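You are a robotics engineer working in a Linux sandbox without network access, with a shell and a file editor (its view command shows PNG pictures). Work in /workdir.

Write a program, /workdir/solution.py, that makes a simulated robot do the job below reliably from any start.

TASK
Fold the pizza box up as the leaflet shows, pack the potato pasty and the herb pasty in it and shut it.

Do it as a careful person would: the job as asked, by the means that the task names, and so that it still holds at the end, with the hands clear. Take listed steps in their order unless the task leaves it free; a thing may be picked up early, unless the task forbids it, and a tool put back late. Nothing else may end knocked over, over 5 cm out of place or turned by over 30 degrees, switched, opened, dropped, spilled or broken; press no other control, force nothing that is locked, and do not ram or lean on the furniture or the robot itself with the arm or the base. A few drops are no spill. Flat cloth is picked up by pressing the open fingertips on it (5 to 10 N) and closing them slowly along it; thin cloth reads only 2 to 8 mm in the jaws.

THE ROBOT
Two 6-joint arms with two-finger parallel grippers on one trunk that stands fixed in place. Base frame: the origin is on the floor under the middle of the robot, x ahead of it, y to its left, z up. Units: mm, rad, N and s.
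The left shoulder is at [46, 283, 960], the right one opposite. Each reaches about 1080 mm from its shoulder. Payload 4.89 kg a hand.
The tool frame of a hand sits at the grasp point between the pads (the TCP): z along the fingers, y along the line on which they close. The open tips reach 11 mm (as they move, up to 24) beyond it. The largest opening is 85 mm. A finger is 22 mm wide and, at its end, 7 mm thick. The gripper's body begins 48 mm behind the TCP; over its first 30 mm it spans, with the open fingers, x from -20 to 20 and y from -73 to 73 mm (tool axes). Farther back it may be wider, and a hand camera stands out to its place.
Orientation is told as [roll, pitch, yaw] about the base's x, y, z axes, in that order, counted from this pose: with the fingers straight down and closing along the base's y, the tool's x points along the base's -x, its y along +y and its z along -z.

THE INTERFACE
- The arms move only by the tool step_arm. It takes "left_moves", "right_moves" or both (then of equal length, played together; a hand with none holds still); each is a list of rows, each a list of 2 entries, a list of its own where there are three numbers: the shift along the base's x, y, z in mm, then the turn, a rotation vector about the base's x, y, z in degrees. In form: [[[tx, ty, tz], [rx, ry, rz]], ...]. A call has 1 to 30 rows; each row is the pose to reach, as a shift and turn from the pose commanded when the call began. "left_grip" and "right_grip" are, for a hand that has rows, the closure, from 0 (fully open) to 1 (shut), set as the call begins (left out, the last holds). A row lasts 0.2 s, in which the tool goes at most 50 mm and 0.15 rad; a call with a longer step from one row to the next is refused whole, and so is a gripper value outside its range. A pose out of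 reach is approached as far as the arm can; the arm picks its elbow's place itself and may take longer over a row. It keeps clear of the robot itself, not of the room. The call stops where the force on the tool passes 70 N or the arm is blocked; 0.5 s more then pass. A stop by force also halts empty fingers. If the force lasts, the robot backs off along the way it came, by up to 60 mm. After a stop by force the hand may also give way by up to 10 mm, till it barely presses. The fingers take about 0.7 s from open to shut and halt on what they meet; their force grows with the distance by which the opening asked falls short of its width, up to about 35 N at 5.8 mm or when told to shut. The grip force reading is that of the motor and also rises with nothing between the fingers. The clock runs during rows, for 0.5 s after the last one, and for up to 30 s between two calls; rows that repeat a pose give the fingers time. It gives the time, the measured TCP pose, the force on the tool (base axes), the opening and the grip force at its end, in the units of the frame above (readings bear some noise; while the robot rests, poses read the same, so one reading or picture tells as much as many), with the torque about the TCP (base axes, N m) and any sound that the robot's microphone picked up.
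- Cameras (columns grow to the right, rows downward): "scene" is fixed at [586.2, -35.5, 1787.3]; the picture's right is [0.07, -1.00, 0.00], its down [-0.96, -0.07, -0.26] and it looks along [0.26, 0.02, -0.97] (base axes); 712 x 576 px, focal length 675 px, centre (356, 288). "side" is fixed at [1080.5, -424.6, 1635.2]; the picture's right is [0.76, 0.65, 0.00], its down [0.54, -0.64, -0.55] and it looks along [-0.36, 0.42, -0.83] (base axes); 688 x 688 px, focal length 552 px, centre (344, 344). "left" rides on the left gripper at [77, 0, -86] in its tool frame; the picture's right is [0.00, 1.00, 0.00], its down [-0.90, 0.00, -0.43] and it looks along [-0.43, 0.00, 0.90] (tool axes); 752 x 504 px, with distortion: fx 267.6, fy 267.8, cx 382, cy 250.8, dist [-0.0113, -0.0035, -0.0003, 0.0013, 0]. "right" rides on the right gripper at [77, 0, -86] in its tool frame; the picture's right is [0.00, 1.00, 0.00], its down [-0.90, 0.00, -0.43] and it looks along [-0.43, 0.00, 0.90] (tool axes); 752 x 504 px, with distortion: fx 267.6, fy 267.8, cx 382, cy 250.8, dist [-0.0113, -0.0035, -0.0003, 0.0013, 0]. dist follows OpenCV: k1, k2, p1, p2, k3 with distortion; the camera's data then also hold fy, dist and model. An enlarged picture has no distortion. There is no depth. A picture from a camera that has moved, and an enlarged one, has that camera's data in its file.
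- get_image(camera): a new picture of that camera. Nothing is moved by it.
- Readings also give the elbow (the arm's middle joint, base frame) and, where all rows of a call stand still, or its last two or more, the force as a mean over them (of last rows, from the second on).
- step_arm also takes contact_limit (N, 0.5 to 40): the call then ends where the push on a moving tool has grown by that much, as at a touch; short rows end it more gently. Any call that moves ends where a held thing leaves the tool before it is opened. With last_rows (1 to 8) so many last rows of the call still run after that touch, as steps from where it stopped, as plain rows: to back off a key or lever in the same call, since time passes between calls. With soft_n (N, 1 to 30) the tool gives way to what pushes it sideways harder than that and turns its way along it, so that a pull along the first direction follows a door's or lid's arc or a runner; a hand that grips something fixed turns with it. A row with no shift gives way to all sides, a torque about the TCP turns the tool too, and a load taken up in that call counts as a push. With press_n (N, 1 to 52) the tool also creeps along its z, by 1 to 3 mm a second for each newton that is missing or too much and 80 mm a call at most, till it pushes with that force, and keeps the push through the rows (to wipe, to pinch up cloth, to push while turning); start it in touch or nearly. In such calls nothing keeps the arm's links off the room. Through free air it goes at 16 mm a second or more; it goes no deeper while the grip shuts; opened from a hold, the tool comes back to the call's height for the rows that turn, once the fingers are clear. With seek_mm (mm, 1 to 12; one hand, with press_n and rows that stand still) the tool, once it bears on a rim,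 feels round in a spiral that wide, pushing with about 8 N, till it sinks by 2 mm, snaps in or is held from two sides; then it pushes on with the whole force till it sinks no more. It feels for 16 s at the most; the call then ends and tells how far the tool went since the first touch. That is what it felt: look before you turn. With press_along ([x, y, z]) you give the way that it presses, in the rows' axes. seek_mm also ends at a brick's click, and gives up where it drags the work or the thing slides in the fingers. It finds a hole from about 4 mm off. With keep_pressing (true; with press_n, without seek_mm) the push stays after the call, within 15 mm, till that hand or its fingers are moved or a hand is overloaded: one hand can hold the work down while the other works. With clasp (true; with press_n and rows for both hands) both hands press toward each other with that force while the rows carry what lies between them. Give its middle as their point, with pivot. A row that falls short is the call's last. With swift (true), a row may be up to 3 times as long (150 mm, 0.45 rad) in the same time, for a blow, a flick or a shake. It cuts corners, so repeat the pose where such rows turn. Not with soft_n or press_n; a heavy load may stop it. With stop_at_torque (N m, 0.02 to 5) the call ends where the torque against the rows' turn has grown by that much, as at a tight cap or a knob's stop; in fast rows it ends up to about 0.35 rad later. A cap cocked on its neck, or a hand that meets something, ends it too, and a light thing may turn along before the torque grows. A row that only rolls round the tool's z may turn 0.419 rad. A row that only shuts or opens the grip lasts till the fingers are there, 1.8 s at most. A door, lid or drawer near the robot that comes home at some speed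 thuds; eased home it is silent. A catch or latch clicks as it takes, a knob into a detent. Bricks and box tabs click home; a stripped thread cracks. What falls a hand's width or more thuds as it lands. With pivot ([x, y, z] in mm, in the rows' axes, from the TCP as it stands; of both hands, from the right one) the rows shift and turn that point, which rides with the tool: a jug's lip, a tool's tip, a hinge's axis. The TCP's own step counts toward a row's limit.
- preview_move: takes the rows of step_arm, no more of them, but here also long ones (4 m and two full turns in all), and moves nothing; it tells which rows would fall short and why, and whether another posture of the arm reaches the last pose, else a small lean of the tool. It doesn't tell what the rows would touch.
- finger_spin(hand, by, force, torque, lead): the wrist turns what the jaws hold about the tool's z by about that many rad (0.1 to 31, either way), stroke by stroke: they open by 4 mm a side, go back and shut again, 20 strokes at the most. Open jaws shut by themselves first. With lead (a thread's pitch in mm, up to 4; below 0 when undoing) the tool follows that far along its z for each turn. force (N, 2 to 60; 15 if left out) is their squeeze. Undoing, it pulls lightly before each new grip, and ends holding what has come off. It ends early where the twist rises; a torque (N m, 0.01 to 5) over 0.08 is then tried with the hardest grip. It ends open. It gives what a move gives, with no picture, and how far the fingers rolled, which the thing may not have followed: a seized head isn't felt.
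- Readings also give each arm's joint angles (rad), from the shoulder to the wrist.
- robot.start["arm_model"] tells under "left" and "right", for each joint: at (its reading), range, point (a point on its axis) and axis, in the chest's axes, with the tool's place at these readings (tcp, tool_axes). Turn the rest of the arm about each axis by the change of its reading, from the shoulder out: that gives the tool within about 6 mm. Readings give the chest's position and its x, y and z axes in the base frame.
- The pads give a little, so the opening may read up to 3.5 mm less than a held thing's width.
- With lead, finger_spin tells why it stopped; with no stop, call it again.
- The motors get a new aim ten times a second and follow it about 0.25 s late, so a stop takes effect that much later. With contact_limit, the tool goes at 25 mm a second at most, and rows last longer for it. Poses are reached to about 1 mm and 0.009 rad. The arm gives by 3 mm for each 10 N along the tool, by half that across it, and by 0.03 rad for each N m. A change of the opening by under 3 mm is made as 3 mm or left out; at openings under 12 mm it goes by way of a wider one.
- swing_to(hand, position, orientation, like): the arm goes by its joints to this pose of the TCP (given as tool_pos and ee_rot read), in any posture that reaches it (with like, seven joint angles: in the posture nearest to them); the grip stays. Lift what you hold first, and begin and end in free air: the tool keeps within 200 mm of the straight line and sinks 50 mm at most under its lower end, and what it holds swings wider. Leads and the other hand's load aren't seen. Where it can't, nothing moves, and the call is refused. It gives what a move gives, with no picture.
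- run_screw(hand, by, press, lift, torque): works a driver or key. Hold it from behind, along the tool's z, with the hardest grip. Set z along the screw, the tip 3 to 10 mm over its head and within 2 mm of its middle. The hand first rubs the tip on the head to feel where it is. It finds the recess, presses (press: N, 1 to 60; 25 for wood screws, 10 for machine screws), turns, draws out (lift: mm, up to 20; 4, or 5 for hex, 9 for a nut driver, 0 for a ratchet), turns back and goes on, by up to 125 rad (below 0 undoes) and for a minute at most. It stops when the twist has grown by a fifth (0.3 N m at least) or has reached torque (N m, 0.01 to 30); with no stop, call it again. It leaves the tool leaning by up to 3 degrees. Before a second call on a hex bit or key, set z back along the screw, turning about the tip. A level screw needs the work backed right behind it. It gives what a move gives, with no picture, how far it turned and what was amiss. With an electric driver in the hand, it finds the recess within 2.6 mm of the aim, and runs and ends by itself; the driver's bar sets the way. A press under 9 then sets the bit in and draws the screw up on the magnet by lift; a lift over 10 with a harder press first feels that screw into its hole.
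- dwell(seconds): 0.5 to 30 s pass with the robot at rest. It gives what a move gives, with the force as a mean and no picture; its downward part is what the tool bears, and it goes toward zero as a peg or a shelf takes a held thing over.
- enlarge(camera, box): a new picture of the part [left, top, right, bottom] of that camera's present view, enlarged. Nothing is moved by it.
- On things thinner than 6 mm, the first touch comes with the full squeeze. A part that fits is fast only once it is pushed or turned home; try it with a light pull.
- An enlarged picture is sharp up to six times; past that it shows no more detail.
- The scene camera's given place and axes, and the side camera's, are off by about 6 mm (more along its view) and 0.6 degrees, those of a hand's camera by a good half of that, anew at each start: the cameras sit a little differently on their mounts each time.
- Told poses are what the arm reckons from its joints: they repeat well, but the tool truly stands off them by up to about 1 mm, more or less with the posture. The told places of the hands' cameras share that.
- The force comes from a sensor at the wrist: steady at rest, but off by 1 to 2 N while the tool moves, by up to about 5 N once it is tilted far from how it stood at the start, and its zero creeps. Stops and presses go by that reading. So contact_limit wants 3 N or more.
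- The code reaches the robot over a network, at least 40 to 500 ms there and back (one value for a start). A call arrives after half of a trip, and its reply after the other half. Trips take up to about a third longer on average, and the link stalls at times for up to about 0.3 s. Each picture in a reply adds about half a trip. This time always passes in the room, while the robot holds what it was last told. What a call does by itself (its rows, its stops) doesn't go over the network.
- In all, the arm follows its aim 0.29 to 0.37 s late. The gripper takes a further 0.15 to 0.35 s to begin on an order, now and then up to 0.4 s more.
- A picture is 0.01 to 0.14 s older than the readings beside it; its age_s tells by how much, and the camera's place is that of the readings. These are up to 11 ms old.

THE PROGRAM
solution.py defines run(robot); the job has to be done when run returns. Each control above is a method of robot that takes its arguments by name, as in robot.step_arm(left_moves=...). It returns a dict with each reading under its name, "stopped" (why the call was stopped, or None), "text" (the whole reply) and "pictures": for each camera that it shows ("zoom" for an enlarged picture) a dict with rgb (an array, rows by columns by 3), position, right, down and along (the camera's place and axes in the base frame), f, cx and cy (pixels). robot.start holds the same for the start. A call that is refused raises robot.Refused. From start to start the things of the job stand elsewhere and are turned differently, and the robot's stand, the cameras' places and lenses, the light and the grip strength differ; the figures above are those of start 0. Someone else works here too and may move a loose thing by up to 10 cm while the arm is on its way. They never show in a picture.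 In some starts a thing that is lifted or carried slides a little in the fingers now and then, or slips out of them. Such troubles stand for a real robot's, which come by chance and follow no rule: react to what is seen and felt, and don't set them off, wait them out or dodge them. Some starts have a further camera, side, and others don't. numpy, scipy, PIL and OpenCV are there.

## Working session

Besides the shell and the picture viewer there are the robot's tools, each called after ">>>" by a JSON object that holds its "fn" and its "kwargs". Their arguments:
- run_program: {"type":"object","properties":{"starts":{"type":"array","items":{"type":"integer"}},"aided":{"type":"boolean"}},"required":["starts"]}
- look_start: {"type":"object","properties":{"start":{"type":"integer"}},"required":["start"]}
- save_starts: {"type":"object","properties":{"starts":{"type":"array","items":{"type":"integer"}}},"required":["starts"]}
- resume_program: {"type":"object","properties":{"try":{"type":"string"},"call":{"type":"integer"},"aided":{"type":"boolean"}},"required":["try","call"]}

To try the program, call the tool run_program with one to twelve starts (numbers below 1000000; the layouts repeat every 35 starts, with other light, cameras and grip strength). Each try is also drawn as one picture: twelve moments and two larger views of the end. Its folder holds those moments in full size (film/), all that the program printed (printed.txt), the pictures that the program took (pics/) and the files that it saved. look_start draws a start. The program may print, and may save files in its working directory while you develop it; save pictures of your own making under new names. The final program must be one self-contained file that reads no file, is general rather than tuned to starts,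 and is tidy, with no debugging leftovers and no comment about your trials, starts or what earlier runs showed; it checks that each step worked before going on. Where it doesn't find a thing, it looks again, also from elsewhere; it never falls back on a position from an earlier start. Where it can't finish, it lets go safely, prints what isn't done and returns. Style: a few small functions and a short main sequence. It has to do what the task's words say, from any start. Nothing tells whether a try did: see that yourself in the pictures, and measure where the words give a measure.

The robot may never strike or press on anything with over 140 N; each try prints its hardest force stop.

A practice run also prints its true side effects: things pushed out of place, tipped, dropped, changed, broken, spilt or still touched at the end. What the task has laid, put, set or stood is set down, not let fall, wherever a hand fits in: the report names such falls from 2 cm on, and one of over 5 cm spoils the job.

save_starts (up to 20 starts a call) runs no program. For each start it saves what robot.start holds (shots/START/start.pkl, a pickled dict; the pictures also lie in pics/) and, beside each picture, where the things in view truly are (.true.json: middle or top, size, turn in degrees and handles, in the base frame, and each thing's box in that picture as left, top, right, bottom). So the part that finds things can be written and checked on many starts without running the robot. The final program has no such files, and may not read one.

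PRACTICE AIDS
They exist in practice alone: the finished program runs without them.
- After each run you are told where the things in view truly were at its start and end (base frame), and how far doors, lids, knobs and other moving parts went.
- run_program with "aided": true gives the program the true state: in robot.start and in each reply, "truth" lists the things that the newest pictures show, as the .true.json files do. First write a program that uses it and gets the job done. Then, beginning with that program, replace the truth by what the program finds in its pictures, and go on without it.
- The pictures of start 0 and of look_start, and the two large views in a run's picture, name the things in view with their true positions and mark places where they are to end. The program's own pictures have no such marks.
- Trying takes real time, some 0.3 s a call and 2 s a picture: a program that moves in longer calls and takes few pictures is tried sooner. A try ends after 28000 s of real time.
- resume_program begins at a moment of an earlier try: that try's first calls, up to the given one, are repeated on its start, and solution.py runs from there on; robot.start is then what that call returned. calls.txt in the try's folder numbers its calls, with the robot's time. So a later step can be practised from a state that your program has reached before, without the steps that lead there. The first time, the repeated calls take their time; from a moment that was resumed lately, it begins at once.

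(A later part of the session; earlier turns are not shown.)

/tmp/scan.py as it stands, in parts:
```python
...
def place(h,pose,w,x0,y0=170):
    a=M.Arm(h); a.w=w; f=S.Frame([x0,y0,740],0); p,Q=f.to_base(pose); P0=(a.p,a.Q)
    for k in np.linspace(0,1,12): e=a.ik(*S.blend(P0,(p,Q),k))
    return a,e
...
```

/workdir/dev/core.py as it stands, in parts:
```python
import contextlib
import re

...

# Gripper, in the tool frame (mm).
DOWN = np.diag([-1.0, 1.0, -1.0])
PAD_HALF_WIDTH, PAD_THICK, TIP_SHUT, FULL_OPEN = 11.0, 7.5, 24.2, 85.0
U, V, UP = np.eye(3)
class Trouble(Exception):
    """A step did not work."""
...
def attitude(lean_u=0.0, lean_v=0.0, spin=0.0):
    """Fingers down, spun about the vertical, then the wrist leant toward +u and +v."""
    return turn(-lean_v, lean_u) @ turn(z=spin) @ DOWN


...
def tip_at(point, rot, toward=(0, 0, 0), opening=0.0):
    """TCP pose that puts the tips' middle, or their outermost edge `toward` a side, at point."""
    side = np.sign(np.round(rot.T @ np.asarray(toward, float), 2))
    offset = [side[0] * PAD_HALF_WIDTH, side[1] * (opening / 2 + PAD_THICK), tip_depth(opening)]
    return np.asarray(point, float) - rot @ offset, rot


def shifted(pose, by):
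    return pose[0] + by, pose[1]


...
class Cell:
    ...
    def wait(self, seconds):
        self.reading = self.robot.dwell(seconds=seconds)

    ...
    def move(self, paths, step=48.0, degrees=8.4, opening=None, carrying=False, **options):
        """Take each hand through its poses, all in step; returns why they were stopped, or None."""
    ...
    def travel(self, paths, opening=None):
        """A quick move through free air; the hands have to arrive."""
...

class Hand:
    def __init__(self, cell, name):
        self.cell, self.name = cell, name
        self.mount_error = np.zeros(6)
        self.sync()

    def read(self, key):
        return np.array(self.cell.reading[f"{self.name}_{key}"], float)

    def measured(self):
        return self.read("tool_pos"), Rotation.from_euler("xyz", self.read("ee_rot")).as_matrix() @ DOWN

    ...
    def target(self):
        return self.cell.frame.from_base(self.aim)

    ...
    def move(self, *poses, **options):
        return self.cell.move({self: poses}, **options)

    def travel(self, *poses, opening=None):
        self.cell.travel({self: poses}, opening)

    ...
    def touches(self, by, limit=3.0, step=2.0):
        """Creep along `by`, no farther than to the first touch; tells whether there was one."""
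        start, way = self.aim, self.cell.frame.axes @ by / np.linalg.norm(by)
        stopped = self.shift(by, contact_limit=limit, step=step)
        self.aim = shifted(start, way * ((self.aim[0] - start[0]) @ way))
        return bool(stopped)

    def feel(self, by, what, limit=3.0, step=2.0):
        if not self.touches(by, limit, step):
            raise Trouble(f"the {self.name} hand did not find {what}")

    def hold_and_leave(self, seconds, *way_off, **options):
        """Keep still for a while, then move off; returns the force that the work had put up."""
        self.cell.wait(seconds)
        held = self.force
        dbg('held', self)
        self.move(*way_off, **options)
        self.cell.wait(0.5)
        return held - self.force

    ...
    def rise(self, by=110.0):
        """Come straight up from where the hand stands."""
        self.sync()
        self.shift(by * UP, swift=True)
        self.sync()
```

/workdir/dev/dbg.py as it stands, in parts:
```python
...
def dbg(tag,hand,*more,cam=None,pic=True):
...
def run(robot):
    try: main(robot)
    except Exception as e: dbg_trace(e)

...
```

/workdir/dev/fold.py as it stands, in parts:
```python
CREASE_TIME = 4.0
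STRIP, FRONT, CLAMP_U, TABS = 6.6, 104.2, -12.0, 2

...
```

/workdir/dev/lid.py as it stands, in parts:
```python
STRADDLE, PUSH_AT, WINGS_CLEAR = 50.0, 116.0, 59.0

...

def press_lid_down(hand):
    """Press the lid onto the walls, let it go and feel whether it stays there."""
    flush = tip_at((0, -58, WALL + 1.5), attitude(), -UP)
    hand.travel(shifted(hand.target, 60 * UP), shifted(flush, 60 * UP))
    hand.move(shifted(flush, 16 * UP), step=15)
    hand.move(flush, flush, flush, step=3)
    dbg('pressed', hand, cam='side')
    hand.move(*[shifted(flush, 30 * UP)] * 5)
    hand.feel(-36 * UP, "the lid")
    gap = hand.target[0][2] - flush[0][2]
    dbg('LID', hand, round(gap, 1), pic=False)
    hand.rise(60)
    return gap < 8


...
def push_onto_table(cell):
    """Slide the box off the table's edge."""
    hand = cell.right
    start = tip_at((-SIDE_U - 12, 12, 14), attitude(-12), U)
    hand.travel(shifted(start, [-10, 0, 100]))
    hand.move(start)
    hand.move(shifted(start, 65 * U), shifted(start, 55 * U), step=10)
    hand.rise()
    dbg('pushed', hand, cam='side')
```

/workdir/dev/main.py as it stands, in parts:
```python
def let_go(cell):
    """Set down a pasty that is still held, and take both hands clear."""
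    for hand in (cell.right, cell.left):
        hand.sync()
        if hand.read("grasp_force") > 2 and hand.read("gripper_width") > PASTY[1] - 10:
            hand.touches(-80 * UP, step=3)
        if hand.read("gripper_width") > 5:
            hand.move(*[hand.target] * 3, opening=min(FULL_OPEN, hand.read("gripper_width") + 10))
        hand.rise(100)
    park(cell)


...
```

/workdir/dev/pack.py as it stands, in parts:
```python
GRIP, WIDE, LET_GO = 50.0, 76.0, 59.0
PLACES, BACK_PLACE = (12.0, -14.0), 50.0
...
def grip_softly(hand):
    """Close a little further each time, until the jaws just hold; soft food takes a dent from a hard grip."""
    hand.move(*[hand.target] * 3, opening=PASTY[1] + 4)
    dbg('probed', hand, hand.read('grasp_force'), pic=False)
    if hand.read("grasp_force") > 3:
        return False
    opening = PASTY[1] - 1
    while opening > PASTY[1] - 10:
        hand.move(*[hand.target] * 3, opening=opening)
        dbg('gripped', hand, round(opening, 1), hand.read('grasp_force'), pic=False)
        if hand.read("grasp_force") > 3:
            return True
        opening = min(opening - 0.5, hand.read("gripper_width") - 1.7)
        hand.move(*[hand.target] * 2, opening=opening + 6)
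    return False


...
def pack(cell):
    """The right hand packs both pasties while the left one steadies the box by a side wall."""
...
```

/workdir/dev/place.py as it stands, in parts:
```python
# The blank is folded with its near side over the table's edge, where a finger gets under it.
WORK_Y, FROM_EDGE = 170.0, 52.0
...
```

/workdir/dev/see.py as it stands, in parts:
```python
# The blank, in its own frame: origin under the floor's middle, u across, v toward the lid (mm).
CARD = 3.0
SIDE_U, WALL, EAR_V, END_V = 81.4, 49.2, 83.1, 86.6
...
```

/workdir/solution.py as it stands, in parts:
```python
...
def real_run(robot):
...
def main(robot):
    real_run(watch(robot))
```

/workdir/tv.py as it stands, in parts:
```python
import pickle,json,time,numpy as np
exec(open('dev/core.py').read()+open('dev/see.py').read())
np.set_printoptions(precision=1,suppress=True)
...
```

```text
476s see  [ 233 -342] 63 (h err [-1  0  0] 1) [ 324 -382] 70 (p err [ 2 -1  0] -1)
479s see  [ 233 -342] 63 (h err [-1  0  0] 1) [ 324 -385] 66 (p err [4 0 0] -5)
485s felt: e=[-0.8 -0.   0. ] F=[-0.2  1.   0.3] w=76.4  12.4
488s probed: e=[-0.4  0.4 -0. ] F=[-0.8  0.1 -0.2] w=56.6  0.0
491s gripped: e=[-0.5  0.3  0.4] F=[-0.7  0.1 -0.2] w=51.5  51.0 0.4
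495s gripped: e=[-0.9  0.2  0.1] F=[-0.8  0.6  0.3] w=50.3  49.8 2.3
499s gripped: e=[-0.1 -0.2  0.7] F=[-0.4  0.6  0.6] w=49.9  48.6 2.7
  503s EXTRA None stopped in row 3 (right hand): the held thing left the tool; the commanded pose is now the measured one
504s gripped: e=[-0.2  0.5 -0. ] F=[-1.   0.9  0. ] w=49.9  48.1 3.3
511s see  [  0 -39] -3 (h err [0 0 0] 0)
517s set: e=[0. 0. 0.] F=[-0.1  0.2  0.2] w=49.9  None [ 1.4 11.  25.9] 2.8
522s see  [ 0 11] -3 (h err [1 0 0] 0)
535s see  [ 2 56] -3 (h err [-1 -4 -9] 0) [ 324 -381] 71 (p err [ 0 -1  0] 0)
541s see  [ 324 -382] 72 (p err [ 1 -2  0] 1)
546s see  [ 324 -381] 72 (p err [ 1 -2  0] 1)
551s felt: e=[-0.2 -1.1  0. ] F=[ 0.6 -0.6  0.7] w=76.0  12.1
555s probed: e=[-0.3 -0.6  0.4] F=[0.3 0.1 0.5] w=56.2  0.1
557s gripped: e=[-0.5 -0.6  0.9] F=[0.3 0.2 0.6] w=51.9  51.0 1.1
562s gripped: e=[-0.6 -0.9  0.7] F=[0.4 0.5 1.4] w=51.9  50.2 5.1
569s see  [ -7 -39] -2 (p err [ 9  0 -4] 1)
574s set: e=[0. 0. 0.] F=[1.2 0.6 0.8] w=51.9  None [ -1.9 -14.9  29.3] 4.2
580s see  [-1 52] -2 (h err [1 0 0] 1) [  8 -13] -3 (p err [ 1 -1  0] 0)
599s swung: e=[-0.  -0.5 -0.4] F=[0.3 1.5 0.1] w=49.9 box [-4  0  1] -1 B=90 lid=30 [ 0.9  0.5 19.4]
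604s beside: e=[0.1 0.2 0.6] F=[ 0.2 -0.9  0.4] w=0.0 box [-4 -2  1] -2 [0.1 0.3 0.6]
607s wings in: e=[ 2.  -0.8 -0.5] F=[ 6.  -0.6  0.1] w=50.7 box [ 0 -7  1] -3 lid=27 Lw=98 Rw=97 [ 6.  -0.6  0.1] [-6.8  0.6  1.2]
611s lowered: e=[ 1.2 -0.3 -0.1] F=[ 5.  -0.7  1. ] w=51.1 box [ 1 -9  2] -5 lid=53 Lw=99 [ 5.  -0.7  1. ] [-6.1 -0.4  1.8]
  613s EXTRA None stopped in row 4 (left hand): the held thing left the tool; the commanded pose is now the measured one
614s wings free: e=[ 0.2 -0.   0.2] F=[-0.2 -0.4 -0.2] w=49.5 box [ 2 -9  1] -4 Lw=87 Rw=88 [-0.2 -0.4 -0.2] [ 0.5 -0.8  0. ]
618s down: e=[-0.1 -0.3  0.5] F=[ 0.6 -1.6  2.6] w=49.9 box [ 2 -9  1] -4 lid=86
628s pressed: e=[-0.1 -0.7  1.1] F=[-0.2  0.1  2.5] w=0.0 box [ 2 -9  1] -4 lid=90
636s LID: e=[ 0.3 -0.6  0. ] F=[-1.   0.6  0.8] w=0.0  0.6
645s pushed: e=[0. 0. 0.] F=[-0.7  1.   0.6] w=0.0 box [ 50 -10   1] -5
The box is folded, packed and shut.

start 18: the program ran to its end; ended at 642 s after 316 calls; force stops 0; side effects: none; picture: runs/039_start18/film.png
truly, at the start (base frame, mm): pizza box middle [831.0, 213.0, 741.0], turned -9.0 degrees; potato pasty middle [855.0, -117.0, 763.0], turned -135.0 degrees; pizza box inside top [831.0, 214.0, 743.0], turned -9.0 degrees; herb pasty middle [919.0, -193.0, 763.0], turned -144.0 degrees; pizza box left side middle [726.0, 229.0, 741.0], turned to 0.0 degrees (shut 90.0, open 0.0); pizza box left back ear middle [743.0, 338.0, 741.0], turned to 0.0 degrees (shut 90.0, open 0.0); pizza box left front ear middle [709.0, 118.0, 741.0], turned to -0.0 degrees (shut 90.0, open 0.0); pizza box back wall middle [848.0, 323.0, 741.0], turned to -0.0 degrees (shut 90.0, open 0.0); pizza box front wall middle [814.0, 103.0, 741.0], turned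 to -0.0 degrees (shut 90.0, open 0.0); pizza box wall top middle [809.0, 75.0, 741.0], turned to -0.0 degrees (shut 90.0, open 0.0); pizza box left lid wing middle [770.0, 445.0, 741.0], turned to 0.0 degrees (shut 90.0, open 0.0); pizza box inner wall middle [805.0, 48.0, 741.0], turned to 0.0 degrees (shut 90.0, open 0.0); pizza box lid middle [864.0, 427.0, 741.0], turned to 0.0 degrees (shut 90.0, open 0.0); pizza box right side middle [936.0, 196.0, 741.0], turned to 0.0 degrees (shut 90.0, open 0.0); cooling board middle [887.0, -155.0, 746.0], turned -140.0 degrees; pizza box right back ear middle [953.0, 306.0, 741.0], turned to 0.0 degrees (shut 90.0, open 0.0)
truly, at the end (base frame, mm): pizza box middle [781.0, 86.0, 741.0], turned -7.0 degrees; pizza box inside top [781.0, 88.0, 743.0], turned -7.0 degrees
truly, parts that move: pizza box left side turns from 90 (shut) to 0 (open) degrees: 0 at the start, 0 to 136.7 on the way, 90.6 at the end; pizza box left back ear turns from 90 (shut) to 0 (open) degrees: 0 at the start, -4.5 to 159.4 on the way, 90.4 at the end; pizza box left front ear turns from 90 (shut) to 0 (open) degrees: -0 at the start, -4.5 to 156.3 on the way, 89.6 at the end; pizza box back wall turns from 90 (shut) to 0 (open) degrees: -0 at the start, -0.1 to 90.6 on the way, 90.5 at the end; pizza box front wall turns from 90 (shut) to 0 (open) degrees: -0 at the start, -0 to 91.6 on the way, 89.4 at the end; pizza box wall top turns from 90 (shut) to 0 (open) degrees: -0 at the start, -0 to 95 on the way, 93.2 at the end; pizza box left lid wing turns from 90 (shut) to 0 (open) degrees: 0 at the start, 0 to 99.5 on the way, 87.9 at the end; pizza box inner wall turns from 90 (shut) to 0 (open) degrees: 0 at the start, 0 to 110.6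 on the way, 85.9 at the end
 e=[-0.2 -0.   0. ] F=[-0.1 -0.1  0.6] w=76.5  11.8
481s probed: e=[-0.4 -0.2  0.2] F=[-0.5 -0.2 -0.5] w=56.5  0.0
483s gripped: e=[-0.6 -0.3  0.5] F=[-0.4 -0.3 -0.3] w=52.0  51.0 1.2
487s gripped: e=[-1.2 -0.2 -0.4] F=[-0.5 -0.4 -0.3] w=51.5  50.3 1.6
491s gripped: e=[-0.7  0.6  0.2] F=[-0.4 -0.7 -0.2] w=51.5  49.8 3.5
496s see  [ -2 -38] -1 (p err [-1 -2  0] 1)
502s set: e=[0. 0. 0.] F=[-0.5 -0.3 -0.4] w=51.5  None [ 1.1 11.2 28.2] 3.4
506s see  [ 3 13] -6 (p err [-4 -2  0] 1)
518s see  [-4 59] -8 (p err [ 5 -8 -9] 0) [ 185 -281] 36 (h err [ -1 -13   0] 0)
522s see  [ 193 -289] 36 (h err [-3 -1  0] 0)
525s see  [ 193 -290] 36 (h err [-2 -1  0] 0)
532s felt: e=[-0.2 -0.   0. ] F=[-0.3 -0.3  0.3] w=76.5  11.7
536s probed: e=[ 0.   0.8 -0. ] F=[-0.2 -0.6 -0.4] w=56.5  0.1
537s gripped: e=[-0.1  0.7  0.3] F=[-0.1 -0.8 -0.2] w=51.5  51.0 1.0
541s gripped: e=[ 0.1  0.2 -0.2] F=[-0.3 -0.5 -0.3] w=50.5  49.8 1.5
  546s EXTRA None stopped in row 3 (right hand): the held thing left the tool; the commanded pose is now the measured one
547s gripped: e=[-0.3  0.3  0.2] F=[-0.6 -0.5 -0.6] w=50.0  48.8 1.6
551s gripped: e=[-0.1 -0.2 -0.4] F=[-0.5 -0.6 -0. ] w=49.5  48.3 2.2
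554s gripped: e=[-0.3 -0.   0.6] F=[-0.5 -0.5  0.5] w=49.2  47.8 3.2
560s see  [  0 -38] -1 (h err [-3 -2  1] 0)
566s set: e=[0. 0. 0.] F=[-0.1 -0.6 -0.5] w=49.2  None [ -1.1 -14.2  25.7] 2.0
571s see  [  0 -12] -1 (h err [-4 -2  0] 0) [ 2 54] -7 (p err [-4 -2  0] 1)
591s swung: e=[-0.5  0.3 -1. ] F=[-0.2  0.3  0.5] w=50.8 box [-5 -1  1] 0 Rs=91 B=91 lid=30 [-2.  -0.6 20.3]
595s beside: e=[ 0.1  0.2 -0. ] F=[-0.7  0.3 -0.3] w=0.0 box [-5 -3  1] -2 lid=28 [0.5 0.5 0.5]
600s wings in: e=[ 1.   0.6 -0.4] F=[5.3 0.5 0.5] w=50.8 box [ 1 -9  1] -3 lid=25 Lw=96 Rw=104 [5.3 0.5 0.5] [-5.4  0.  -0.4]
604s lowered: e=[1.5 1.1 0.2] F=[3.4 1.  1.9] w=52.0 box [  1 -10   1] -4 lid=52 Rw=102 [3.4 1.  1.9] [-5.3 -0.1  0.7]
  606s EXTRA None stopped in row 4 (left hand): the held thing left the tool; the commanded pose is now the measured one
608s wings free: e=[-0.5 -1.3  1.1] F=[ 0.1 -0.3 -0.2] w=50.0 box [  3 -11   1] -4 Lw=89 Rw=88 [ 0.1 -0.3 -0.2] [-0.2  0.4 -0.2]
612s down: e=[-0.8 -1.4  1.9] F=[ 0.9 -0.7  3.3] w=50.0 box [  3 -11   1] -4 lid=86
622s pressed: e=[ 0.2 -0.1  0.9] F=[-0.  -0.8  2.3] w=0.0 box [  3 -11   1] -4 lid=90
630s LID: e=[-0.2 -0.   0. ] F=[-0.3 -0.6  0.9] w=0.0  -4.9
638s pushed: e=[0. 0. 0.] F=[-0.7 -0.4 -0.9] w=0.0 box [ 50 -15   1] -7 Lbe=90 lid=92
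The box is folded, packed and shut.
```

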